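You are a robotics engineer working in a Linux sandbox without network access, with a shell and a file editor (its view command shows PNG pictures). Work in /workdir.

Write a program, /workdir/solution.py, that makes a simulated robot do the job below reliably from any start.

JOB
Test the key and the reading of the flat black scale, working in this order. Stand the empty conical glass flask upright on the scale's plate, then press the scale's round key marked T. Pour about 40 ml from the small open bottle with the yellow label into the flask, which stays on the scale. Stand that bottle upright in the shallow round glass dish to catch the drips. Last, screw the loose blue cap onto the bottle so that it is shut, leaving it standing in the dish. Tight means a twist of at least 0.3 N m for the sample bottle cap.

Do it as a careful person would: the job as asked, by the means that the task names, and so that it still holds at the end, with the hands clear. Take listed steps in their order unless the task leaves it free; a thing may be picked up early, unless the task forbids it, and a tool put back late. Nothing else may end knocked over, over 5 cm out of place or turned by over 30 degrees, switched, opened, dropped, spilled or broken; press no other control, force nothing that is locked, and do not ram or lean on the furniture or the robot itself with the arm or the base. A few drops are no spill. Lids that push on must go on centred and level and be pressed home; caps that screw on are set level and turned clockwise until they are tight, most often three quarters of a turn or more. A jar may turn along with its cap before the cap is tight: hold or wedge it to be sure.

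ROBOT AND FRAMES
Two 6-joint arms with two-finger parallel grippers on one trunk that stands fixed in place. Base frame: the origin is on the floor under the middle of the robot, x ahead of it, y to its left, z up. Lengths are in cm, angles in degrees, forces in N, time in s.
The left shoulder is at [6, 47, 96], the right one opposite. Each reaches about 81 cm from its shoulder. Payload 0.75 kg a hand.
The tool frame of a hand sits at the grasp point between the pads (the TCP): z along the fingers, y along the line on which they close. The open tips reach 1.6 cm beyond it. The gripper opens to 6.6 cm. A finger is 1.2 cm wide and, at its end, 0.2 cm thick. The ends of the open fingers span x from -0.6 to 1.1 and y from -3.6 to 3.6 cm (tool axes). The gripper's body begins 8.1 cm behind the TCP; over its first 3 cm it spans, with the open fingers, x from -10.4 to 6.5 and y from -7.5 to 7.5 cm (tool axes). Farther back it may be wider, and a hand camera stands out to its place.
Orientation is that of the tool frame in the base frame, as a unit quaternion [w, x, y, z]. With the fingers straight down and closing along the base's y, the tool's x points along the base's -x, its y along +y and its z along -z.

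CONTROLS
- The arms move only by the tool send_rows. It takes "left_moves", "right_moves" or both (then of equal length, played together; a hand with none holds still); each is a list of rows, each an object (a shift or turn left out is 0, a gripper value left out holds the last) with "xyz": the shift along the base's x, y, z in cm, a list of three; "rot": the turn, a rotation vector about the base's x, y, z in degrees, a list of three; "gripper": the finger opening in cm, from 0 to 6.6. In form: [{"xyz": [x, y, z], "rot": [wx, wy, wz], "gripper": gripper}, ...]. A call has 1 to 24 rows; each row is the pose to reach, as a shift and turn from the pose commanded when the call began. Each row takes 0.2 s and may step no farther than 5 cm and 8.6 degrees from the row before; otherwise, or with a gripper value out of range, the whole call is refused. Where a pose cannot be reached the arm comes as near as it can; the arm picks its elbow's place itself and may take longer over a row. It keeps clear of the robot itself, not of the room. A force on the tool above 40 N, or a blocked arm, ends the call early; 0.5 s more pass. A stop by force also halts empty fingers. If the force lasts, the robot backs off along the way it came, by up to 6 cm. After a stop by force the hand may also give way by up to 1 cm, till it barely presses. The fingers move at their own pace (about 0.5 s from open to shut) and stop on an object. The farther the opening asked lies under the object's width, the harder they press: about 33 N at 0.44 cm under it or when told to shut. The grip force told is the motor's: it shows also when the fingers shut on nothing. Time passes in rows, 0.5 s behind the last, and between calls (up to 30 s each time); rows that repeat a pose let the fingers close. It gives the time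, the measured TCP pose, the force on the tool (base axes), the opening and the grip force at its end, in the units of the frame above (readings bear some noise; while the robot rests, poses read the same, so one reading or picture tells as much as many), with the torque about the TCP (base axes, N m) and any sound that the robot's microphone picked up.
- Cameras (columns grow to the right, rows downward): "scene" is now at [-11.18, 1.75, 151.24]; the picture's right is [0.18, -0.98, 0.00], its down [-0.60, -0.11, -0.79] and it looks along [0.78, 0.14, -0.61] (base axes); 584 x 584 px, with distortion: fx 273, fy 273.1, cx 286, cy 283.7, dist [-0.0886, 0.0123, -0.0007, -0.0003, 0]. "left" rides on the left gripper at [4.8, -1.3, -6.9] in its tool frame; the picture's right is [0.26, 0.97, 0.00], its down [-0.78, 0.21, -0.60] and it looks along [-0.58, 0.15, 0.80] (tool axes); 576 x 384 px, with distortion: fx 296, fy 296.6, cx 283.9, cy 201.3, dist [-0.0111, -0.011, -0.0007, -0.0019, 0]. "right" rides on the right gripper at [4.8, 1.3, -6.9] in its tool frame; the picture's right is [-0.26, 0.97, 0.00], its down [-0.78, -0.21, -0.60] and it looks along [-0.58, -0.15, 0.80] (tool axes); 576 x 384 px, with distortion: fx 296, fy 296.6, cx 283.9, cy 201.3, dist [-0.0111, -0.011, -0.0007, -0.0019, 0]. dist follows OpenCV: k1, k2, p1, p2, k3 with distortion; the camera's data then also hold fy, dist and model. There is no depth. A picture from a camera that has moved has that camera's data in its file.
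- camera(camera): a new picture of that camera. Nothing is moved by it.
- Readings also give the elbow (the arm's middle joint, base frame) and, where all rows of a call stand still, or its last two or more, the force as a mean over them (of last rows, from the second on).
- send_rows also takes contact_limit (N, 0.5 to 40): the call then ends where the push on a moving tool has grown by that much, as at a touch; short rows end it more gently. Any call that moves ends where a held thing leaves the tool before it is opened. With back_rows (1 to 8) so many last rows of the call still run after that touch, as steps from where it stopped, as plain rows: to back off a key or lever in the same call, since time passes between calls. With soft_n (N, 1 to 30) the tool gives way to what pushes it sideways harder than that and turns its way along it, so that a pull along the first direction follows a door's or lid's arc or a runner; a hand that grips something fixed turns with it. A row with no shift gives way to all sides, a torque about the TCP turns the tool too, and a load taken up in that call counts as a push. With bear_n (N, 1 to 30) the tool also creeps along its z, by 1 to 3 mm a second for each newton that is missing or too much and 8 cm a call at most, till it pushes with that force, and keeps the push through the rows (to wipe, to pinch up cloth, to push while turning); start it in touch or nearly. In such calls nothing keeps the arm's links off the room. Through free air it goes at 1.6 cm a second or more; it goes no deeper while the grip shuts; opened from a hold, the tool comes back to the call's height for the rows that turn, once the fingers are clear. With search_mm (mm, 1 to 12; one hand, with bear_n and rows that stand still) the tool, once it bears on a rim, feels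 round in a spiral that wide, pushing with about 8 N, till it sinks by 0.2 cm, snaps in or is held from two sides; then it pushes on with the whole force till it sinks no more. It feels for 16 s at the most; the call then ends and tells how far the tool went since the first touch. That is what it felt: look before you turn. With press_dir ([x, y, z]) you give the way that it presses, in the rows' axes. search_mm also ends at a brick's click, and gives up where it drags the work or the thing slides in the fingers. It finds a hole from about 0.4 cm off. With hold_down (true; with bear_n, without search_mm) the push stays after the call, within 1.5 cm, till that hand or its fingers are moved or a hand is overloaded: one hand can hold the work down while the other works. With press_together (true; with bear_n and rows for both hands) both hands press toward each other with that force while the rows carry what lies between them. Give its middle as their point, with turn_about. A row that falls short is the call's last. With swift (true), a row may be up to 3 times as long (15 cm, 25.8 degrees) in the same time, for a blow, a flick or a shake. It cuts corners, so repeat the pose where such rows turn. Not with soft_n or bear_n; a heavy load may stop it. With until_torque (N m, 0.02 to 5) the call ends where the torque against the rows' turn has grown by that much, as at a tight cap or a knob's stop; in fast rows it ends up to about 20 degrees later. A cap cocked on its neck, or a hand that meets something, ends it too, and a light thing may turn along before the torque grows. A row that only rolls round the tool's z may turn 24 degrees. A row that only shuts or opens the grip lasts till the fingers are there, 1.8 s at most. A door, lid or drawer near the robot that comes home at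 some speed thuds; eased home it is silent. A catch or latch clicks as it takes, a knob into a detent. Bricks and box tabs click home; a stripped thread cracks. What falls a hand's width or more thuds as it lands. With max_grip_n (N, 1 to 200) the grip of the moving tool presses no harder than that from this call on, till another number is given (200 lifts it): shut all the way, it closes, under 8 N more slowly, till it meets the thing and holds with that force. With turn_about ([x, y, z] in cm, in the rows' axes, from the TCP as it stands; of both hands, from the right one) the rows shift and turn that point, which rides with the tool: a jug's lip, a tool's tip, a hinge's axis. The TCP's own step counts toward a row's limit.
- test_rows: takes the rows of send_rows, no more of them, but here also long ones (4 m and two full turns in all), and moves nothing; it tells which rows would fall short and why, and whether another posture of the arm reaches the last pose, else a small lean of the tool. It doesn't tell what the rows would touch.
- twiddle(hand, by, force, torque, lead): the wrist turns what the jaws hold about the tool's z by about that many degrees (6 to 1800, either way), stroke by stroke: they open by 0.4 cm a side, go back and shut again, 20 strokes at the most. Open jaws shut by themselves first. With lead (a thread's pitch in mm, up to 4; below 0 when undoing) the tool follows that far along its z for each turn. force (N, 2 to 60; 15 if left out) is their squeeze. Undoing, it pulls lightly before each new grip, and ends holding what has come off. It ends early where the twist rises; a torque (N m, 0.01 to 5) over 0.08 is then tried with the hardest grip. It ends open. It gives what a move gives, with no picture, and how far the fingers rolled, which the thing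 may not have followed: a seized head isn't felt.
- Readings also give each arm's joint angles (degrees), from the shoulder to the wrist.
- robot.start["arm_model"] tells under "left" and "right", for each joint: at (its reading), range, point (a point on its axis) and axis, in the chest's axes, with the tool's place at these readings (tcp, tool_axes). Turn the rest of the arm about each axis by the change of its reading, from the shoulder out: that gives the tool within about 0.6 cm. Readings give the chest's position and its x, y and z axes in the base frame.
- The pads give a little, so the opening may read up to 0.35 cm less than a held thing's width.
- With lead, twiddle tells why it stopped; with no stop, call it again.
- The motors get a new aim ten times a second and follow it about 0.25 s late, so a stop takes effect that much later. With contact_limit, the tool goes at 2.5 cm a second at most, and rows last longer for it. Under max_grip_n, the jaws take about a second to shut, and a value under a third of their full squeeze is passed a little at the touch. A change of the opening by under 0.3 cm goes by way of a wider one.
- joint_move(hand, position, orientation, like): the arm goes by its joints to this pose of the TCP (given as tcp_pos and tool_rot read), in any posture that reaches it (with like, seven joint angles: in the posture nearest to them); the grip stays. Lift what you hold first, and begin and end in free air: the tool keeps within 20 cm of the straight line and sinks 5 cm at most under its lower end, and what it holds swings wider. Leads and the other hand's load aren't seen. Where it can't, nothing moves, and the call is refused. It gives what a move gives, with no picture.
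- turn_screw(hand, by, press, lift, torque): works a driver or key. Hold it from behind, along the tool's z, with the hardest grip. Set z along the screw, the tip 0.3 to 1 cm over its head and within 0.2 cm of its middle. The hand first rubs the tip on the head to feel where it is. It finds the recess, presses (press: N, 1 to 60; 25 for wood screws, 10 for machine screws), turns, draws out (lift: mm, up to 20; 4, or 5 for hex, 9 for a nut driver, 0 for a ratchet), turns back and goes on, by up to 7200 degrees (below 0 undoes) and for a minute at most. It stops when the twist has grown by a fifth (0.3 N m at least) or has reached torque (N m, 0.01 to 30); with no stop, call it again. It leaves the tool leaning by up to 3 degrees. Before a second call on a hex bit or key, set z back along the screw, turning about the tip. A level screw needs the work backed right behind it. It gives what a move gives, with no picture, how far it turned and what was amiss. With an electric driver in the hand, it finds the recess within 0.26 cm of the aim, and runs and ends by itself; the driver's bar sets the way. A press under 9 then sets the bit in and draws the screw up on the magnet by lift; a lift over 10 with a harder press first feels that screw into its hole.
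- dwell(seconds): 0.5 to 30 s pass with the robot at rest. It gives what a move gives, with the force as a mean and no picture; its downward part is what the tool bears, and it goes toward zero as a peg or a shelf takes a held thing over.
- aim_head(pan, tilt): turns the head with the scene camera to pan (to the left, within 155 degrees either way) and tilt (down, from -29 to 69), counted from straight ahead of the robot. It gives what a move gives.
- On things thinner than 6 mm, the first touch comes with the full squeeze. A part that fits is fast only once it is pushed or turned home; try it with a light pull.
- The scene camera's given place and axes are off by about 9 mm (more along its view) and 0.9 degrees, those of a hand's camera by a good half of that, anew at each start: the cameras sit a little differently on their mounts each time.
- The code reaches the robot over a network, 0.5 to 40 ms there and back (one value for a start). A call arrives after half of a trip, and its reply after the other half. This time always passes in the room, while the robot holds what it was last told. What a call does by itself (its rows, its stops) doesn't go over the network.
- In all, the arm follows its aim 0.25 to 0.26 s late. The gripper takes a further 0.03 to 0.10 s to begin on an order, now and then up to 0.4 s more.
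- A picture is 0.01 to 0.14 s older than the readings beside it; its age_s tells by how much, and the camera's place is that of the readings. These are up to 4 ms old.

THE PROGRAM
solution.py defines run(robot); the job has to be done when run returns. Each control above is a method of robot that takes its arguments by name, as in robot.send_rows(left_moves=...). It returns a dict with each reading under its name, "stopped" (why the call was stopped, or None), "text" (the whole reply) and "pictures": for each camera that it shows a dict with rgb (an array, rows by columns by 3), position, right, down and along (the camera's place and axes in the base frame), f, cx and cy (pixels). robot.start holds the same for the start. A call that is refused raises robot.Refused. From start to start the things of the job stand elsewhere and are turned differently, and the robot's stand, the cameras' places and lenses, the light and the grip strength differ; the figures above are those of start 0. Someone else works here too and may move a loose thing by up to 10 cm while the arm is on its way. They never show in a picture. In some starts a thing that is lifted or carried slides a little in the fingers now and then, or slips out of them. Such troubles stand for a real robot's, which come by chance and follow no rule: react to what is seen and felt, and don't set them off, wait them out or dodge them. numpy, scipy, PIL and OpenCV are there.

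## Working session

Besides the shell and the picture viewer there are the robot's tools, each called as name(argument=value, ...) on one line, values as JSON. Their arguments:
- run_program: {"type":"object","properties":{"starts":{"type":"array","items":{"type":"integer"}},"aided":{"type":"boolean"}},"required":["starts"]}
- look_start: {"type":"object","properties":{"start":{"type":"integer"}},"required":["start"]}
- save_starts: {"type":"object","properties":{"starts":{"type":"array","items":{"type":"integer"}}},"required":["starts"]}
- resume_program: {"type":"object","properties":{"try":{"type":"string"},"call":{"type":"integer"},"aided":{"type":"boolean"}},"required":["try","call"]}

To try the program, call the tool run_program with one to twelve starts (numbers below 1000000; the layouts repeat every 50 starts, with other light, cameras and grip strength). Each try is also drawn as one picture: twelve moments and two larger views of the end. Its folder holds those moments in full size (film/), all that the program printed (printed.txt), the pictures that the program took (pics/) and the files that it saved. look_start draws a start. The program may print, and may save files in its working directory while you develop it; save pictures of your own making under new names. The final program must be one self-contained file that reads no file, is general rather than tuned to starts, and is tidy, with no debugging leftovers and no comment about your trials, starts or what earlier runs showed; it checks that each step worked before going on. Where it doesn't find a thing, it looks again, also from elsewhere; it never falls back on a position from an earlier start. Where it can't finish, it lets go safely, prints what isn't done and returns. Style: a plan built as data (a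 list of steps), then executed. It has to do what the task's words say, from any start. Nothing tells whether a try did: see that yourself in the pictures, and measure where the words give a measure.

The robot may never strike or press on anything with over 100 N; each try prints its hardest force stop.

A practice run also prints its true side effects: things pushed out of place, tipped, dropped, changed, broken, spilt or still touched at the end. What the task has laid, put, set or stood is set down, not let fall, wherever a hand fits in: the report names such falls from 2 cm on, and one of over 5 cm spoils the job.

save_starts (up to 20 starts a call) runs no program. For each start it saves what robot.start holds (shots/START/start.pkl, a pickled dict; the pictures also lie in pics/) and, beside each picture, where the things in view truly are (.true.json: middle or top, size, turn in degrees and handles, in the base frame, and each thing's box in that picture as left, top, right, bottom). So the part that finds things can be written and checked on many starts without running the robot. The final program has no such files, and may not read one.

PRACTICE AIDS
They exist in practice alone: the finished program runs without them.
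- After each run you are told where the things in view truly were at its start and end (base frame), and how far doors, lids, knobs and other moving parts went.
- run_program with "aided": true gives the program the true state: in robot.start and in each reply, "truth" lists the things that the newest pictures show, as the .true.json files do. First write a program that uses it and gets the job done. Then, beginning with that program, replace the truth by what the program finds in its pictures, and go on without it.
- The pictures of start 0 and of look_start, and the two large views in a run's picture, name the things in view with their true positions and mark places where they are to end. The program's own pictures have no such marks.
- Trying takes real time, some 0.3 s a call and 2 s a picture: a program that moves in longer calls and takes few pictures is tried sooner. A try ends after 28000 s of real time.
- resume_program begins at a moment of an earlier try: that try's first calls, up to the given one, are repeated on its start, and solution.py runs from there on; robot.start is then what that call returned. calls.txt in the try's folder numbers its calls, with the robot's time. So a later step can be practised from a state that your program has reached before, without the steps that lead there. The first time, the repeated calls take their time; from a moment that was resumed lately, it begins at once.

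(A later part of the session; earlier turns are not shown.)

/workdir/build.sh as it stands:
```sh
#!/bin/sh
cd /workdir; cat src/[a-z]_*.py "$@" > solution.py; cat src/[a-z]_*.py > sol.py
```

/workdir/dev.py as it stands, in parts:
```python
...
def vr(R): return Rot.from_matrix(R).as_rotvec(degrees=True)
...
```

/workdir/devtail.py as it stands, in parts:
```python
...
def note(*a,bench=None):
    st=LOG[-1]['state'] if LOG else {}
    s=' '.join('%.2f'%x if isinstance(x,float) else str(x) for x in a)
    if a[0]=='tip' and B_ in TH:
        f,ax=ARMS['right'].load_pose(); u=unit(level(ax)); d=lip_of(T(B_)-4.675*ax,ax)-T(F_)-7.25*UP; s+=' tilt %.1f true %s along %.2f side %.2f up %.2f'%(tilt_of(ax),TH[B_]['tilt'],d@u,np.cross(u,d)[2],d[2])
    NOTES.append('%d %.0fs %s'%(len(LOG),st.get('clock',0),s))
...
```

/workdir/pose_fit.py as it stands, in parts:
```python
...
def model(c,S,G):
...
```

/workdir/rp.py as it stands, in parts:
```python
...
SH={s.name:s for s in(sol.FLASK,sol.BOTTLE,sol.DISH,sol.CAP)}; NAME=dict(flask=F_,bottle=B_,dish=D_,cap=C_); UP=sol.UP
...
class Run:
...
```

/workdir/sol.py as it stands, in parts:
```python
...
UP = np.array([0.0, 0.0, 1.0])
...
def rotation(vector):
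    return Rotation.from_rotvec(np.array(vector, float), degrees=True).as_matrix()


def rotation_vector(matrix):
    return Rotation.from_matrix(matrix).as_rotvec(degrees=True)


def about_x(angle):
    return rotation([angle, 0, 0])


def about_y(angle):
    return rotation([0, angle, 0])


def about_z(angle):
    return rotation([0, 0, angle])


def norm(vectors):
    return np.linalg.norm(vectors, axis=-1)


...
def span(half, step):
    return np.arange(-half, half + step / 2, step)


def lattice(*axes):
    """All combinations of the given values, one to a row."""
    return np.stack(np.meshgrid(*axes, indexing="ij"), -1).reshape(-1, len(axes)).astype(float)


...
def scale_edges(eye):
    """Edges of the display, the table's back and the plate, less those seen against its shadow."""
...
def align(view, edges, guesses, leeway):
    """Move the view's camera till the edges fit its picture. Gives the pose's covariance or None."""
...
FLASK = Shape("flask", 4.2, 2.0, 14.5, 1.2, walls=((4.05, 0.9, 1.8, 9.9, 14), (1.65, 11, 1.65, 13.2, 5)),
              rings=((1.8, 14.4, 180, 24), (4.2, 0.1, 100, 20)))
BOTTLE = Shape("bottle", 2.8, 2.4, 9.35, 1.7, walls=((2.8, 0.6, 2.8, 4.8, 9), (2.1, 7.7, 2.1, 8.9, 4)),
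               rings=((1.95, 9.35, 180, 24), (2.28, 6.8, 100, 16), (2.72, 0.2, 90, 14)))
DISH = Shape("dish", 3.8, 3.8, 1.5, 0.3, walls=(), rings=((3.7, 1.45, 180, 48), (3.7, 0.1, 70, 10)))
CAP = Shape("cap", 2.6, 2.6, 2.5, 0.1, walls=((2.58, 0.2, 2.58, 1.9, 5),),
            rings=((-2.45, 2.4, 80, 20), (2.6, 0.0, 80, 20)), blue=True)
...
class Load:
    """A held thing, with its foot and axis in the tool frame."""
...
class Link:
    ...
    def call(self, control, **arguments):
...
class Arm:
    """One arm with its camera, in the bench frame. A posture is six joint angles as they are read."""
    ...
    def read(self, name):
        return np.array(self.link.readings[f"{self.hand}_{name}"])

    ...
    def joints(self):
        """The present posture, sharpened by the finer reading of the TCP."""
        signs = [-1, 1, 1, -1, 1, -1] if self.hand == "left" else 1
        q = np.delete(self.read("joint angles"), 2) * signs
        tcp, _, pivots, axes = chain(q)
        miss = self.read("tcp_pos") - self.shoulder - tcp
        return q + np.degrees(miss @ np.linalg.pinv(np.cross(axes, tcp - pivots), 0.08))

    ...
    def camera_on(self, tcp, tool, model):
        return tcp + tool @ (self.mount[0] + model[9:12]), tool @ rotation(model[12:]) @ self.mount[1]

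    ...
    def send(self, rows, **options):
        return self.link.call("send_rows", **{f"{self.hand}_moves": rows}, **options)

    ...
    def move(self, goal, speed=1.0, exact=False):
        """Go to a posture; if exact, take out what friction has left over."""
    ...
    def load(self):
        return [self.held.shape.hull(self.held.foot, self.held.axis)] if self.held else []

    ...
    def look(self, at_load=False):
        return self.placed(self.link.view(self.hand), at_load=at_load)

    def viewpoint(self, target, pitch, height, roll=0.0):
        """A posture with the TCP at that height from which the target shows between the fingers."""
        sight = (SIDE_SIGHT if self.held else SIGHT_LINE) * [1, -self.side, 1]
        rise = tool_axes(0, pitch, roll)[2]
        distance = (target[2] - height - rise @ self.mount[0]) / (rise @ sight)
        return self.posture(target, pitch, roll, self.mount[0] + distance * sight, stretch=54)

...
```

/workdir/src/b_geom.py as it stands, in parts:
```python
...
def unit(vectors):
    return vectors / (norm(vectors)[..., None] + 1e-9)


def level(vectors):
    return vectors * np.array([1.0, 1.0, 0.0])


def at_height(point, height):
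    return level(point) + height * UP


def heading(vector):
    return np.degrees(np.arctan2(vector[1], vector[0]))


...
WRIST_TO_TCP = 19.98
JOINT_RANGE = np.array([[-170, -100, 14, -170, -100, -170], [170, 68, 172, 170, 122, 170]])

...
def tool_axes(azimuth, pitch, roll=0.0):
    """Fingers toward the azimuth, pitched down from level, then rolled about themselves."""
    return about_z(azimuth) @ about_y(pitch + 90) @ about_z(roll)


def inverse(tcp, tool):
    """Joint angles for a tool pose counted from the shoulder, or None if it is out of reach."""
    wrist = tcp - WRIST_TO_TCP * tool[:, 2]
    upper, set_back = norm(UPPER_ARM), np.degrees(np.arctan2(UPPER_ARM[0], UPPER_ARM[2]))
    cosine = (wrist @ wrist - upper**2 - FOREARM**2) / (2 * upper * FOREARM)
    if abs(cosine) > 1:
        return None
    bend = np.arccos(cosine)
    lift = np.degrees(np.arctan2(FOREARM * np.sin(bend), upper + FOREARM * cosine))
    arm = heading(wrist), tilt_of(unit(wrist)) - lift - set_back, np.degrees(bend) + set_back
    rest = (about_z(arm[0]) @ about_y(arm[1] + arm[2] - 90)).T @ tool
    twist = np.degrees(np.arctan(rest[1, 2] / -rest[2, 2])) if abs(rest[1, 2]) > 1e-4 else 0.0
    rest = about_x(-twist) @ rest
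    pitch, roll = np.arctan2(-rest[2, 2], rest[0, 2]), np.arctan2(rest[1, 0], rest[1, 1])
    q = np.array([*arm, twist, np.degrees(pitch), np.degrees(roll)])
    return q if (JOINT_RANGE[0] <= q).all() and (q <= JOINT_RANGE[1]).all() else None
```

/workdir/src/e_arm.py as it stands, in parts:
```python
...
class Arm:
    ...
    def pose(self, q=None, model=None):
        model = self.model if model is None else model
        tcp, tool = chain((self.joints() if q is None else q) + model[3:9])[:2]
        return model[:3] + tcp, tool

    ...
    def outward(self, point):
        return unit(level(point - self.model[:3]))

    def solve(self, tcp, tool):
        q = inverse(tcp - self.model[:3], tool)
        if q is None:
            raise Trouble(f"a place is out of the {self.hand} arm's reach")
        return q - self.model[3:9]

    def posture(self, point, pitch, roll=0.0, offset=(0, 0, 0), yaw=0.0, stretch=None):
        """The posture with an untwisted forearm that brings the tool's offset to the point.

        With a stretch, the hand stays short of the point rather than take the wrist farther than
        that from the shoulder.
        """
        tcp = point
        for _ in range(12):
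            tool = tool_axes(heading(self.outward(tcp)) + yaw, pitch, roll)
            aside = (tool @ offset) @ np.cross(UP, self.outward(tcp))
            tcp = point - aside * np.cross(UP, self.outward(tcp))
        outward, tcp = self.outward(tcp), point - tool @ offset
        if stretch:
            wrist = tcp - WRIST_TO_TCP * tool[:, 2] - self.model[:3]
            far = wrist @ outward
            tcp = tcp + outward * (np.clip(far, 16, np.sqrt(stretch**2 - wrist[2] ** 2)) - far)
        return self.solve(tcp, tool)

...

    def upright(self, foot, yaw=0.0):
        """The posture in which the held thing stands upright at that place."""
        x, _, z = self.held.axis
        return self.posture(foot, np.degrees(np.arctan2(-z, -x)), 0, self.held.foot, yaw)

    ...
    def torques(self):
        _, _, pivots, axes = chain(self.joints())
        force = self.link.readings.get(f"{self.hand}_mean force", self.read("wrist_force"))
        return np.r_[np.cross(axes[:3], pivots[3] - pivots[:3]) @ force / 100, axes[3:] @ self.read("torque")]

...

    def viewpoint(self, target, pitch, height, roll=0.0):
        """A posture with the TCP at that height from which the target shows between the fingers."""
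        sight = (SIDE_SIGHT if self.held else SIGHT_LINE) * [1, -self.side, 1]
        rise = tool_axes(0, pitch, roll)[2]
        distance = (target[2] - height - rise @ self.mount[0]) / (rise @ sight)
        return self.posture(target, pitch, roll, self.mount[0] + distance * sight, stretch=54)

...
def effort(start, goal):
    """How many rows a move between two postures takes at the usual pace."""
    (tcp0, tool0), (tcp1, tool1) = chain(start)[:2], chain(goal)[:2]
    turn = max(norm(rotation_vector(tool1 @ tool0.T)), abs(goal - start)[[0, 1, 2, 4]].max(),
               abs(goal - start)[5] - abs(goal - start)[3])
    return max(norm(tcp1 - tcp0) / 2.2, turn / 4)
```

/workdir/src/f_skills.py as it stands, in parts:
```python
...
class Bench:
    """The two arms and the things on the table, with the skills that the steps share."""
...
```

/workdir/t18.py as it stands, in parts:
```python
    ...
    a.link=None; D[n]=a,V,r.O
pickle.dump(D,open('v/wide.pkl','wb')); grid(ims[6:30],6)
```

View /workdir/v/m.png

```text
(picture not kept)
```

```bash
cd /workdir
cat > res.py <<'E'
import sys,pickle,base64,glob
from rp import *
r=Run(sys.argv[1]); n=int(sys.argv[2]); off=sum(1 for _ in open(f'runs/{sys.argv[1]}/calls.txt') if _[0].isdigit())-len(r.log); e=r.log[n-off-1]; b=r.log[min(n-off,len(r.log)-1)]['bench']
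open('state.py','w').write('''
import base64
def resumed(robot):
    st,b,th=pickle.loads(base64.b64decode(%r))
    for k,v in th.items(): TH.setdefault(k,v)
    bench=Bench(robot); SH={s.name:s for s in(FLASK,BOTTLE,DISH,CAP)}
    if 'clock' not in robot.start: bench.link.readings=st
    bench.feet={SH[k]:v for k,v in b['feet'].items()}; vars(bench).update(b['extra'])
    for h,d in b['arms'].items():
        a=Arm.__new__(Arm); vars(a).update(d); a.link=bench.link; a.held=a.held and Load(SH[a.held[0]],*a.held[1:]); ARMS[h]=bench.arms[h]=a
    return bench
'''%base64.b64encode(pickle.dumps((e['state'],b,e['th']))))
print(off,e['name'],e['tag'])
E
python3 res.py 022_start21 51; cat > e14.py <<'E'
def main(robot):
    bench=resumed(robot); a=bench.arms['right']; c=np.array([-5,0,1.8])
    def rep(t):
        v=a.look(); E=scale_edges(v.place); s=span(4,.5); p0,R0=v.place,v.axes
        align(v,E,lattice(s,s,[0],[0],[0],span(6,3)),np.repeat([1.,3],3)); A=about_z(a.joints()[0])
        note(t,a.joints().round(1),v.info[0],rotation_vector(v.axes@R0.T)@A,(v.place-p0)@A,a.link.readings.get("right joints allow a turn about the tool's z of"))
    rep('start'); bench.link.call('dwell',seconds=2); rep('dwell'); a.send([{}]); rep('null'); a.send([{}]); rep('null'); q=a.joints(); a.move(q+[0,0,0,0,-1,0]); rep('small'); a.move(q+[2,0,0,0,-3,0]); rep('small')
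    up=a.viewpoint(c,25,25,-160); dn=a.viewpoint(c,5,22,-160)
    for sp in(1,.4):
        for q in(up,dn): a.move(q,sp); rep('cross %s'%sp); a.move(q); rep('again')
    up[3]=dn[3]=0
    for q in(dn,up,dn,up,dn): a.move(q); rep('q4=0'); a.move(q); rep('again')
E
./build.sh devtail.py state.py e14.py
```

```text
0 send_rows go
```

resume_program(try="022_start21", call=51, aided=true)

```text
start 21: the program ran to its end; ended at 147 s after 49 calls; force stops 0; side effects: none; picture: runs/023_start21/film.png
truly, at the start (base frame, cm): conical flask middle [38.7, 22.3, 97.2], turned 77.0 degrees; bench scale pan top [45.8, -5.0, 91.8], turned -90.0 degrees; sample bottle middle [50.7, -20.2, 94.7], turned 154.0 degrees; glass dish middle [29.2, -28.5, 90.7], turned 159.0 degrees; hood light switch middle [45.9, 40.0, 130.0], turned to 14.0 degrees (shut -14.0, open 14.0); fan switch middle [45.9, 40.0, 137.0], turned to 14.0 degrees (shut -14.0, open 14.0); memory module middle [62.9, -47.8, 91.9], turned -116.0 degrees; memory module middle [63.8, -50.9, 93.3], turned -116.0 degrees; memory module middle [63.5, -49.0, 91.9], turned -116.0 degrees; memory module middle [64.9, -51.3, 92.0], turned -116.0 degrees; white vent plug middle [70.0, -50.0, 101.4], turned -90.0 degrees; slotted board rack middle [64.4, -49.7, 91.5], turned -116.0 degrees; bluish PTFE tubing middle [71.9, -48.5, 105.7]; white vent plug middle [70.8, -55.2, 103.4], turned -90.0 degrees; memory module middle [66.9, -49.7, 91.9], turned -116.0 degrees; sample bottle cap middle [27.5, -10.0, 91.2], turned -90.0 degrees
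truly, at the end (base frame, cm): conical flask middle [38.7, 22.3, 97.2], turned 77.0 degrees; bench scale pan top [45.8, -5.0, 91.8], turned -90.0 degrees; bench scale tare button middle [35.4, -10.5, 91.9], slid to -0.0 (shut 0.0, open 0.2); sample bottle middle [50.7, -20.2, 94.7], turned 154.0 degrees; glass dish middle [29.2, -28.5, 90.7], turned 159.0 degrees; hood light switch middle [45.9, 40.0, 130.0], turned to 14.0 degrees (shut -14.0, open 14.0); sample bottle cap middle [27.5, -10.0, 91.2], turned -90.0 degrees; fan switch middle [45.9, 40.0, 137.0], turned to 14.0 degrees (shut -14.0, open 14.0); bench scale middle [44.0, -5.0, 90.9], turned -90.0 degrees; memory module middle [61.2, -19.5, 90.5], turned -85.0 degrees; intake tray middle [64.5, -20.0, 91.6], turned -86.0 degrees; memory module middle [64.6, -20.2, 90.5], turned -87.0 degrees; laptop memory module middle [68.3, -23.5, 90.5], turned -84.0 degrees; laptop memory module middle [67.8, -15.5, 90.5], turned -86.0 degrees; memory module middle [62.9, -47.8, 91.9], turned -116.0 degrees; memory module middle [63.5, -49.0, 91.9], turned -116.0 degrees
truly, parts that move: hood light switch turns from -14 (shut) to 14 (open) degrees: 14 at the start, 14 to 14 on the way, 14 at the end; fan switch turns from -14 (shut) to 14 (open) degrees: 14 at the start, 14 to 14 on the way, 14 at the end; bench scale tare button slides from 0 (shut) to 2 (open) mm: -0 at the start, -0 to -0 on the way, -0 at the end
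```

```bash
cd /workdir; cat runs/023_start21/notes.txt
```

```text
1 95s start [  39.6  -34.7  145.2   -4.   -17.7 -160.6] 87 [-2.19  0.72 -5.86] [-0.39 -0.81  0.28] [330.0, -10.0]
3 97s dwell [  39.6  -34.7  145.3   -3.4  -17.7 -161.2] 89 [-1.23  0.71 -2.13] [-0.2  -0.07  0.23] None
5 98s null [  39.6  -34.7  145.3   -3.8  -17.7 -160.9] 91 [-0.99  0.69 -1.34] [-0.2   0.17  0.09] [330.0, -10.0]
7 99s null [  39.6  -34.7  145.3   -3.9  -17.7 -160.9] 90 [-0.95  0.83 -1.31] [-0.16  0.12  0.2 ] [330.0, -10.0]
9 100s small [  39.6  -34.6  145.3   -4.   -19.2 -160.6] 91 [-0.95  0.84 -1.37] [-0.2   0.12  0.15] [330.0, -10.0]
11 101s small [  41.8  -34.9  145.3   -2.2  -20.8 -162.3] 95 [-0.78  0.78 -1.38] [-0.14  0.08  0.03] [330.0, -10.0]
13 104s cross 1 [  44.8  -38.6  128.3   -4.1   22.5 -160.4] 75 [-1.84  0.5  -7.21] [-0.48 -1.43  0.3 ] [340.0, -10.0]
15 106s again [  44.7  -38.   128.6   -2.    22.2 -162.5] 81 [-0.96  0.46 -4.33] [-0.28 -0.74 -0.04] [340.0, -10.0]
17 109s cross 1 [  40.   -34.4  145.2   -2.4  -17.9 -162.2] 89 [-1.61  0.61 -4.39] [-0.35 -0.49  0.29] [340.0, -10.0]
19 110s again [  39.7  -35.   145.2   -3.3  -17.9 -161.2] 91 [-1.06  0.6  -2.76] [-0.24 -0.23  0.19] [330.0, -10.0]
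22 117s cross 0.4 [  44.4  -38.6  128.9   -2.7   21.9 -161.5] 80 [-0.52  0.03 -0.59] [-0.1   0.16  0.4 ] [340.0, -10.0]
24 118s again [  45.   -37.9  128.2   -3.8   23.  -160.7] 83 [-0.54 -0.19 -0.18] [-0.08  0.25  0.13] [330.0, -10.0]
27 126s cross 0.4 [  39.6  -34.5  145.3   -4.5  -18.3 -160. ] 91 [-1.    0.62 -2.6 ] [-0.24 -0.18  0.26] [330.0, -10.0]
29 127s again [  39.7  -34.9  145.2   -4.2  -17.4 -160.4] 90 [-0.89  0.92 -1.37] [-0.19  0.03  0.19] [340.0, -10.0]
31 128s q4=0 [  39.6  -34.3  145.5    1.2  -18.  -161.2] 92 [-1.09  0.77 -1.39] [-0.25  0.16  0.15] [340.0, -10.0]
33 130s again [  39.7  -34.8  145.4   -0.8  -18.2 -159.9] 93 [-0.9   0.9  -1.44] [-0.22  0.04  0.19] [330.0, -10.0]
35 133s q4=0 [  44.7  -38.7  128.6   -0.8   22.1 -160. ] 80 [-1.92  0.73 -7.57] [-0.55 -1.44  0.2 ] [330.0, -10.0]
37 134s again [  45.   -38.1  128.4    0.4   22.6 -161.1] 87 [-1.09  0.65 -4.01] [-0.24 -0.6   0.03] [330.0, -10.0]
39 137s q4=0 [  39.8  -33.9  145.     0.2  -18.  -160.4] 89 [-1.7   0.79 -4.53] [-0.42 -0.56  0.24] [330.0, -10.0]
41 138s again [  39.1  -34.8  145.2   -2.   -18.  -158.7] 92 [-1.45  0.66 -2.95] [-0.33 -0.2   0.28] [330.0, -10.0]
43 142s q4=0 [  45.3  -39.   128.6   -1.3   22.3 -159.2] 83 [-1.54  0.65 -6.22] [-0.43 -1.18  0.07] [330.0, -10.0]
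45 143s again [  45.   -37.9  128.5   -1.    22.3 -159.2] 87 [-0.97  0.43 -3.17] [-0.2  -0.45  0.11] [330.0, -10.0]
47 146s q4=0 [  39.5  -33.8  145.3   -1.   -18.6 -159.8] 90 [-1.77  0.72 -4.94] [-0.46 -0.61  0.23] [330.0, -10.0]
49 147s again [  39.6  -35.1  145.3   -0.3  -17.3 -160.1] 91 [-1.4   0.72 -3.36] [-0.33 -0.3   0.2 ] [330.0, -10.0]
```

```bash
cd /workdir; cat > t20.py <<'E'
from rp import *
from sol import about_x,about_y,about_z,rotation
D=pickle.load(open('v/wide.pkl','rb'))
names=[f'{f}{k}' for f in('base','sh','el','fore','w5','fl') for k in('tx','ty','tz','rx','ry','rz')]+[f'{k}{j+1}' for k in('gain','sin','cos','sin2','cos2','tau') for j in range(6)]+['inv5','sgn5']
def cam(a,v,m,x):
    g=x[:36].reshape(6,6); y=x[36:72].reshape(6,6); r=np.radians(v.q)
    q=v.q+m[3:9]+y[0]*r+y[1]*np.sin(r)+y[2]*np.cos(r)+y[3]*np.sin(2*r)+y[4]*np.cos(2*r)+y[5]*v.tau
    d=x[72]*10*v.q[4]/(v.q[4]**2+25)+x[73]*np.tanh(v.q[4]/5); q[3]+=d; q[5]-=d
    p=m[:3].copy(); R=np.eye(3)
    for k,(t,J) in enumerate([(np.zeros(3),about_z(q[0])),(np.zeros(3),about_y(q[1])),(sol.UPPER_ARM,about_y(q[2]-90)),(np.array([30,0,0]),about_x(q[3])@about_y(q[4]+90)),(np.zeros(3),about_z(q[5])),(np.array([0,0,19.98]),np.eye(3))]):
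        p=p+R@(t+g[k,:3]); R=R@rotation(g[k,3:])@J
    return a.camera_on(p,R,m)
for n,(a,V,O) in D.items():
    def r1(v,m,x): p,R=cam(a,v,m,x); return v.w@np.r_[p-v.place,vr(R@v.axes.T)]
    for v in V: v.w=np.linalg.inv(np.linalg.cholesky(v.cov+np.diag(np.repeat([.02,.05],3)**2)))
    V=[v for v in V if sol.norm(vr(cam(a,v,a.model,np.zeros(74))[1]@v.axes.T))<(1.7 if n[-2:]=='t1' else 3)]
    def res(z):
        m,x=z[:15],z[15:]; _,p,R,w=a.sightings['None']; p1,R1=a.camera_on(np.zeros(3),np.eye(3),m)
        return np.concatenate([(m-a.nominal)/sol.MODEL_LEEWAY,w@np.r_[p1-p,vr(R1@R.T)],x/5]+[r1(v,m,x) for v in V])
    z=np.r_[a.model,np.zeros(74)]; r0=res(z); J=np.array([(res(z+d)-r0)/1e-4 for d in np.eye(len(z))*1e-4]).T; S=list(range(15))
    def fit(S): d=-np.linalg.lstsq(J[:,S],r0,rcond=None)[0]; return ((r0+J[:,S]@d)**2).sum(),d
    print(n,len(V)*6,'now %.0f refit %.0f'%(r0@r0,fit(S)[0]),(a.model+fit(S)[1])[3:9])
    for it in range(4):
        c=sorted((fit(S+[k])[0],k) for k in range(15,len(z)) if k not in S); print('  ',*['%s %.0f (%.2f)'%(names[k-15],s,fit(S+[k])[1][-1]) for s,k in c[:5]],sep=' | '); S.append(c[0][1])
E
python3 t20.py
```

```text
Traceback (most recent call last):
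  File "/workdir/t20.py", line 20, in <module>
    z=np.r_[a.model,np.zeros(74)]; r0=res(z); J=np.array([(res(z+d)-r0)/1e-4 for d in np.eye(len(z))*1e-4]).T; S=list(range(15))
                                      ~~~^^^
  File "/workdir/t20.py", line 18, in res
    m,x=z[:15],z[15:]; _,p,R,w=a.sightings['None']; p1,R1=a.camera_on(np.zeros(3),np.eye(3),m)
                               ~~~~~~~~~~~^^^^^^^^
KeyError: 'None'
```

```bash
cd /workdir; python3 - <<'E'
s=open('t20.py').read()
s=s.replace("; _,p,R,w=a.sightings['None']; p1,R1=a.camera_on(np.zeros(3),np.eye(3),m)","").replace("w@np.r_[p1-p,vr(R1@R.T)]","(m-a.model)[9:]/np.repeat([.04,.25],3)")
open('t20.py','w').write(s)
E
python3 t20.py
```

```text
022_start1 168 now 400 refit 219 [ 0.99  0.25 -0.14 -3.23 -1.39 -0.63]
   | baserx 193 (-0.39) | eltz 197 (-0.15) | sgn5 201 (-0.44) | basery 201 (-0.32) | sin25 207 (-0.09)
   | eltz 173 (-0.15) | sgn5 176 (-0.43) | w5tx 181 (0.13) | eltx 182 (-0.42) | sin25 183 (-0.08)
   | sgn5 159 (-0.39) | shtx 163 (-0.19) | gain2 165 (0.13) | cos1 165 (0.25) | sin2 166 (0.13)
   | inv5 146 (1.14) | shtx 150 (-0.18) | cos1 152 (0.23) | gain2 152 (0.12) | sin2 152 (0.12)
022_start12 192 now 141 refit 113 [-0.73 -0.24  0.19  2.6   0.03 -0.61]
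   | elrx 97 (0.10) | forerz 103 (0.12) | baserx 107 (0.19) | gain3 107 (0.06) | cos3 107 (-0.07)
   | inv5 82 (-1.46) | gain3 92 (0.06) | cos3 92 (-0.06) | sin5 93 (-0.07) | foretx 93 (0.08)
   | sin5 78 (-0.06) | gain5 78 (-0.05) | gain3 78 (0.05) | cos3 78 (-0.05) | sin6 79 (-0.05)
   | sin6 75 (-0.05) | forerz 75 (0.07) | baserx 75 (0.13) | forery 76 (0.23) | sin26 76 (-0.04)
022_start21 174 now 3242 refit 2283 [-0.22  0.01 -0.76  3.49  3.16  0.63]
   | sgn5 1419 (-3.09) | shrx 1893 (1.13) | elrx 2112 (0.36) | forerz 2140 (0.44) | cos3 2165 (0.33)
   | shrx 1059 (1.08) | elrx 1230 (0.38) | inv5 1280 (2.85) | basery 1283 (0.84) | forerz 1284 (0.43)
   | cos25 929 (-0.19) | cos5 946 (-0.40) | sin23 973 (0.17) | cos3 981 (0.27) | gain3 988 (-0.23)
   | gain5 837 (-0.74) | sin5 838 (-0.76) | tau3 896 (-0.02) | tau5 898 (0.15) | elty 899 (0.34)
022_start26 186 now 186 refit 95 [ 1.46  0.34 -0.3  -4.27  0.62 -0.63]
   | baserx 84 (-0.38) | sin6 88 (0.08) | gain6 88 (0.03) | forery 91 (-0.31) | cos5 92 (0.07)
   | basery 72 (0.33) | forerz 78 (0.09) | shrx 79 (0.15) | elrx 80 (0.05) | gain6 81 (0.02)
   | forerz 68 (0.07) | w5tx 69 (0.07) | eltz 69 (-0.07) | fltx 69 (0.07) | forerx 69 (-3.40)
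   | eltz 64 (-0.09) | w5tx 65 (0.07) | fltx 66 (0.07) | eltx 66 (-0.25) | cos5 66 (0.05)
```

```bash
cd /workdir
python3 - <<'E'
s=open('src/b_geom.py').read()
s=s.replace("JOINT_RANGE = np.array([[-170, -100, 14, -170, -100, -170], [170, 68, 172, 170, 122, 170]])","# The wrist is kept bent: when it is nearly straight, the hand strays from where it is read.\nJOINT_RANGE = np.array([[-170, -100, 25, -165, 14, -168], [170, 68, 172, 165, 120, 168]])")
s=s.replace("twist = np.degrees(np.arctan(rest[1, 2] / -rest[2, 2])) if abs(rest[1, 2]) > 1e-4 else 0.0","twist = np.degrees(np.arctan2(rest[1, 2], -rest[2, 2]))")
open('src/b_geom.py','w').write(s)
s=open('src/e_arm.py').read()
a=s.index("    def posture("); b=s.index("    def upright")
s=s[:a]+'''    def drawn_in(self, tcp, tool):
        """The posture for a pose, moved toward the shoulder or away from it till it is an easy one."""
        wrist = tcp - WRIST_TO_TCP * tool[:, 2] - self.model[:3]
        far = norm(level(wrist))
        easy = np.clip(far, 16, np.sqrt(max(54**2 - wrist[2] ** 2, 16**2)))
        return self.solve(tcp + (easy - far) * unit(level(wrist)), tool)

    def posture(self, point, pitch, yaw=0.0, roll=0.0, offset=(0, 0, 0), easy=False):
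        """The posture that brings the tool's offset to the point; yaw counts from the way there."""
        tool = tool_axes(heading(self.outward(point)) + yaw, pitch, roll)
        return (self.drawn_in if easy else self.solve)(point - tool @ offset, tool)

    def shifted(self, shift):
        tcp, tool = self.pose()
        return self.solve(tcp + shift, tool)

    def raised(self, q, height):
        tcp, tool = self.pose(q)
        return self.drawn_in(at_height(tcp, max(height, tcp[2])), tool)

'''+s[b:]
s=s.replace("np.degrees(np.arctan2(-z, -x)), 0, self.held.foot, yaw)","np.degrees(np.arctan2(-z, -x)), yaw, 0, self.held.foot)")
s=s.replace("def viewpoint(self, target, pitch, height, roll=0.0):","def viewpoint(self, target, height, pitch, yaw=0.0, roll=0.0):")
s=s.replace("self.posture(target, pitch, roll, self.mount[0] + distance * sight, stretch=54)","self.posture(target, pitch, yaw, roll, self.mount[0] + distance * sight, easy=True)")
s=s.replace('''abs(goal - start)[[0, 1, 2, 4]].max(),
               abs(goal - start)[5] - abs(goal - start)[3])''','''*abs(goal - start) * [1, 1, 1, 0.7, 1, 0.7])''')
open('src/e_arm.py','w').write(s)
E
python3 res.py 022_start21 19; cat > e14.py <<'E'
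def main(robot):
    bench=resumed(robot); a=bench.arms['right']; c=np.array([-5,0,1.8])
    def rep(t):
        v=a.look(); E=scale_edges(v.place); s=span(4,.5); p0,R0=v.place,v.axes
        align(v,E,lattice(s,s,[0],[0],[0],span(6,3)),np.repeat([1.,3],3)); A=about_z(a.joints()[0])
        note(t,a.joints().round(0),v.info[0],rotation_vector(v.axes@R0.T)@A,(v.place-p0)@A,a.torques()[3:])
    for o in[(22,45,-18,-100),(25,25,-18,-160),(22,15,-18,-160),(22,5,-18,-160),(22,-5,-18,-160),(25,25,-18,-160),(22,5,-18,-160),(17,30,-18,-80),(22,15,-18,-120),(22,5,-12,-160),(22,5,-30,-160),(22,50,-18,0),(21,85,0,0)]:
        try: q=a.viewpoint(c,*o)
        except Trouble: note('skip',o); continue
        a.move(q); rep(o); note('   ',a.joints()-q); bench.link.call('dwell',seconds=3); rep('later')
E
./build.sh devtail.py state.py e14.py
```

```text
0 camera calibrate
```

resume_program(try="022_start21", call=19, aided=true)

```text
start 21: the program ran to its end; ended at 99 s after 27 calls; force stops 0; side effects: none; picture: runs/024_start21/film.png
truly, at the start (base frame, cm): conical flask middle [38.7, 22.3, 97.2], turned 77.0 degrees; bench scale pan top [45.8, -5.0, 91.8], turned -90.0 degrees; sample bottle middle [50.7, -20.2, 94.7], turned 154.0 degrees; glass dish middle [29.2, -28.5, 90.7], turned 159.0 degrees; hood light switch middle [45.9, 40.0, 130.0], turned to 14.0 degrees (shut -14.0, open 14.0); fan switch middle [45.9, 40.0, 137.0], turned to 14.0 degrees (shut -14.0, open 14.0); memory module middle [62.9, -47.8, 91.9], turned -116.0 degrees; memory module middle [63.8, -50.9, 93.3], turned -116.0 degrees; memory module middle [63.5, -49.0, 91.9], turned -116.0 degrees; memory module middle [64.9, -51.3, 92.0], turned -116.0 degrees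; white vent plug middle [70.0, -50.0, 101.4], turned -90.0 degrees; slotted board rack middle [64.4, -49.7, 91.5], turned -116.0 degrees; bluish PTFE tubing middle [71.9, -48.5, 105.7]; white vent plug middle [70.8, -55.2, 103.4], turned -90.0 degrees; memory module middle [66.9, -49.7, 91.9], turned -116.0 degrees; sample bottle cap middle [27.5, -10.0, 91.2], turned -90.0 degrees
truly, at the end (base frame, cm): conical flask middle [38.7, 22.3, 97.2], turned 77.0 degrees; bench scale pan top [45.8, -5.0, 91.8], turned -90.0 degrees; bench scale tare button middle [35.4, -10.5, 91.9], slid to -0.0 (shut 0.0, open 0.2); sample bottle middle [50.7, -20.2, 94.7], turned 154.0 degrees; glass dish middle [29.2, -28.5, 90.7], turned 159.0 degrees; sample bottle cap middle [27.5, -10.0, 91.2], turned -90.0 degrees; hood light switch middle [45.9, 40.0, 130.0], turned to 14.0 degrees (shut -14.0, open 14.0); bench scale middle [44.0, -5.0, 90.9], turned -90.0 degrees; fan switch middle [45.9, 40.0, 137.0], turned to 14.0 degrees (shut -14.0, open 14.0); memory module middle [61.2, -19.5, 90.5], turned -85.0 degrees; intake tray middle [64.5, -20.0, 91.6], turned -86.0 degrees; memory module middle [64.6, -20.2, 90.5], turned -87.0 degrees; laptop memory module middle [67.8, -15.5, 90.5], turned -86.0 degrees; laptop memory module middle [68.3, -23.5, 90.5], turned -84.0 degrees
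truly, parts that move: hood light switch turns from -14 (shut) to 14 (open) degrees: 14 at the start, 14 to 14 on the way, 14 at the end; fan switch turns from -14 (shut) to 14 (open) degrees: 14 at the start, 14 to 14 on the way, 14 at the end; bench scale tare button slides from 0 (shut) to 2 (open) mm: -0 at the start, -0 to -0 on the way, -0 at the end
```

```bash
cd /workdir; cat runs/024_start21/notes.txt
```

```text
3 50s (22, 45, -18, -100) [ 57. -38. 123. -22.  51. -74.] 74 [-0.32  0.39 -0.26] [-0.12  0.1   0.44] [0.08 0.47 0.04]
3 50s     [-0.22 -0.32  0.08  0.17 -0.17 -0.12]
5 54s later [ 57. -38. 123. -22.  51. -74.] 73 [-0.27  0.35 -0.27] [-0.08  0.1   0.35] [0.11 0.33 0.06]
7 58s (25, 25, -18, -160) [ 89. -37. 128. -63.  54. -89.] 86 [-0.25  0.31 -0.64] [ 0.16 -0.    0.2 ] [ 0.1  -0.4   0.05]
7 58s     [-0.41  1.05 -0.24  0.64 -0.15 -0.56]
9 62s later [ 89. -37. 128. -63.  54. -89.] 86 [-0.2   0.29 -0.62] [ 0.13 -0.06  0.19] [ 0.11 -0.29  0.03]
11 65s (22, 15, -18, -160) [139. -36. 140. -76.  96. -55.] 82 [ 0.37  0.49 -0.85] [ 0.51 -0.11  0.54] [ 0.14 -0.43 -0.05]
11 65s     [-0.3   0.94  0.28  0.22 -0.19 -0.03]
13 69s later [139. -36. 140. -76.  96. -55.] 82 [ 0.27  0.3  -0.72] [ 0.35 -0.23  0.38] [ 0.15 -0.33 -0.02]
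13 69s skip (22, 5, -18, -160)
13 69s skip (22, -5, -18, -160)
15 73s (25, 25, -18, -160) [ 89. -39. 128. -63.  54. -89.] 86 [-0.11  0.3  -0.68] [ 0.11 -0.04  0.21] [-0.11  0.43 -0.04]
15 73s     [ 0.24 -0.35 -0.33  0.36 -0.07 -0.26]
17 76s later [ 89. -39. 128. -63.  54. -89.] 86 [-0.21  0.4  -0.75] [0.18 0.04 0.28] [ 0.07 -0.35  0.01]
17 76s skip (22, 5, -18, -160)
17 76s skip (17, 30, -18, -80)
17 76s skip (22, 15, -18, -120)
17 76s skip (22, 5, -12, -160)
17 76s skip (22, 5, -30, -160)
21 88s (22, 50, -18, 0) [118. -26. 113. -43.  85.  81.] 91 [ 0.04  0.2  -0.27] [ 0.25 -0.17  0.21] [-0.1  -0.34 -0.03]
21 88s     [-0.35  0.66 -0.32  0.27 -0.04 -0.01]
23 91s later [118. -26. 113. -43.  85.  81.] 92 [ 0.04  0.27 -0.28] [ 0.26 -0.17  0.18] [-0.08 -0.31 -0.05]
25 96s (21, 85, 0, 0) [58. 12. 66. -5. 95.  3.] 101 [0.02 0.09 0.04] [ 0.04 -0.09 -0.06] [-0.08 -0.34  0.03]
25 96s     [ 0.46  0.12  0.39 -0.47 -0.25  0.39]
27 99s later [58. 12. 66. -5. 95.  3.] 101 [0.05 0.11 0.05] [ 0.04 -0.11 -0.05] [-0.07 -0.28  0.07]
```

```bash
cd /workdir; python3 - <<'E'
s=open('src/e_arm.py').read()
a=s.index("    def posture("); b=s.index("    def raised")
s=s[:a]+'''    def posture(self, point, pitch, yaw=0.0, roll=0.0, offset=(0, 0, 0), easy=False):
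        """The posture that brings the tool's offset to the point; yaw counts from the arm's plane."""
        aside = tool_axes(yaw, pitch, roll)[1] @ (offset + WRIST_TO_TCP * UP)
        way = level(point - self.model[:3])
        azimuth = heading(way) - np.degrees(np.arcsin(np.clip(aside / norm(way), -1, 1)))
        tool = tool_axes(azimuth + yaw, pitch, roll)
        return (self.drawn_in if easy else self.solve)(point - tool @ offset, tool)

    def shifted(self, q, back=0.0, up=0.0):
        """The posture with the hand drawn back along its fingers and lifted."""
        tcp, tool = self.pose(q)
        return self.solve(tcp - back * tool[:, 2] + up * UP, tool)

'''+s[b:]
open('src/e_arm.py','w').write(s)
s=open('e14.py').read()
s=s.replace(",-18,",",-24,").replace(",-12,",",-16,").replace(",-30,",",-35,").replace("; note('   ',a.joints()-q)","")
open('e14.py','w').write(s)
E
./build.sh devtail.py state.py e14.py
```

```text
(no output)
```

resume_program(try="022_start21", call=19, aided=true)

```text
start 21: the program ran to its end; ended at 96 s after 27 calls; force stops 0; side effects: none; picture: runs/025_start21/film.png
truly, at the start (base frame, cm): conical flask middle [38.7, 22.3, 97.2], turned 77.0 degrees; bench scale pan top [45.8, -5.0, 91.8], turned -90.0 degrees; sample bottle middle [50.7, -20.2, 94.7], turned 154.0 degrees; glass dish middle [29.2, -28.5, 90.7], turned 159.0 degrees; hood light switch middle [45.9, 40.0, 130.0], turned to 14.0 degrees (shut -14.0, open 14.0); fan switch middle [45.9, 40.0, 137.0], turned to 14.0 degrees (shut -14.0, open 14.0); memory module middle [62.9, -47.8, 91.9], turned -116.0 degrees; memory module middle [63.8, -50.9, 93.3], turned -116.0 degrees; memory module middle [63.5, -49.0, 91.9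], turned -116.0 degrees; memory module middle [64.9, -51.3, 92.0], turned -116.0 degrees; white vent plug middle [70.0, -50.0, 101.4], turned -90.0 degrees; slotted board rack middle [64.4, -49.7, 91.5], turned -116.0 degrees; bluish PTFE tubing middle [71.9, -48.5, 105.7]; white vent plug middle [70.8, -55.2, 103.4], turned -90.0 degrees; memory module middle [66.9, -49.7, 91.9], turned -116.0 degrees; sample bottle cap middle [27.5, -10.0, 91.2], turned -90.0 degrees
truly, at the end (base frame, cm): conical flask middle [38.7, 22.3, 97.2], turned 77.0 degrees; bench scale pan top [45.8, -5.0, 91.8], turned -90.0 degrees; bench scale tare button middle [35.4, -10.5, 91.9], slid to -0.0 (shut 0.0, open 0.2); sample bottle middle [50.7, -20.2, 94.7], turned 154.0 degrees; glass dish middle [29.2, -28.5, 90.7], turned 159.0 degrees; sample bottle cap middle [27.5, -10.0, 91.2], turned -90.0 degrees; hood light switch middle [45.9, 40.0, 130.0], turned to 14.0 degrees (shut -14.0, open 14.0); bench scale middle [44.0, -5.0, 90.9], turned -90.0 degrees; fan switch middle [45.9, 40.0, 137.0], turned to 14.0 degrees (shut -14.0, open 14.0); memory module middle [61.2, -19.5, 90.5], turned -85.0 degrees; intake tray middle [64.5, -20.0, 91.6], turned -86.0 degrees; memory module middle [64.6, -20.2, 90.5], turned -87.0 degrees; laptop memory module middle [67.8, -15.5, 90.5], turned -86.0 degrees; laptop memory module middle [68.3, -23.5, 90.5], turned -84.0 degrees
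truly, parts that move: hood light switch turns from -14 (shut) to 14 (open) degrees: 14 at the start, 14 to 14 on the way, 14 at the end; fan switch turns from -14 (shut) to 14 (open) degrees: 14 at the start, 14 to 14 on the way, 14 at the end; bench scale tare button slides from 0 (shut) to 2 (open) mm: -0 at the start, -0 to -0 on the way, -0 at the end
```

```bash
cd /workdir; cut -d' ' -f3- runs/025_start21/notes.txt | sed 's/\[[^[]*\]$//'
```

```text
(22, 45, -24, -100) [ 59. -38. 123. -25.  52. -71.] 73 [-0.28  0.35 -0.2 ] [-0.07  0.09  0.36] 
later [ 59. -39. 123. -25.  52. -71.] 73 [-0.2   0.37 -0.23] [-0.08  0.04  0.39] 
(25, 25, -24, -160) [  65.  -38.  128.  -44.   31. -115.] 85 [-0.48  0.22 -0.59] [0.05 0.11 0.16] 
later [  65.  -38.  128.  -44.   31. -115.] 85 [-0.46  0.23 -0.59] [0.04 0.1  0.17] 
(22, 15, -24, -160) [ 68. -37. 140. -83.  20. -76.] 80 [-0.89  0.49 -0.89] [0.04 0.21 0.38] 
later [ 68. -37. 140. -83.  20. -76.] 81 [-0.75  0.27 -0.84] [0.06 0.14 0.18] 
skip (22, 5, -24, -160)
skip (22, -5, -24, -160)
(25, 25, -24, -160) [  65.  -38.  129.  -46.   32. -113.] 85 [-0.46  0.17 -0.6 ] [0.05 0.1  0.17] 
later [  66.  -38.  129.  -46.   32. -113.] 85 [-0.43  0.18 -0.65] [0.03 0.05 0.2 ] 
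skip (22, 5, -24, -160)
skip (17, 30, -24, -80)
skip (22, 15, -24, -120)
skip (22, 5, -16, -160)
skip (22, 5, -35, -160)
(22, 50, -24, 0) [ 80. -37. 121. -21.  58.  26.] 83 [-0.19 -0.06 -0.25] [0.2  0.17 0.09] 
later [ 80. -37. 121. -21.  58.  26.] 83 [-0.1  -0.03 -0.3 ] [0.18 0.19 0.14] 
(21, 85, 0, 0) [57. 13. 65. -4. 95.  0.] 102 [0.02 0.07 0.01] [ 0.04 -0.09 -0.04] 
later [57. 13. 65. -4. 95.  0.] 102 [0.02 0.02 0.04] [ 0.03 -0.1  -0.07] 
```

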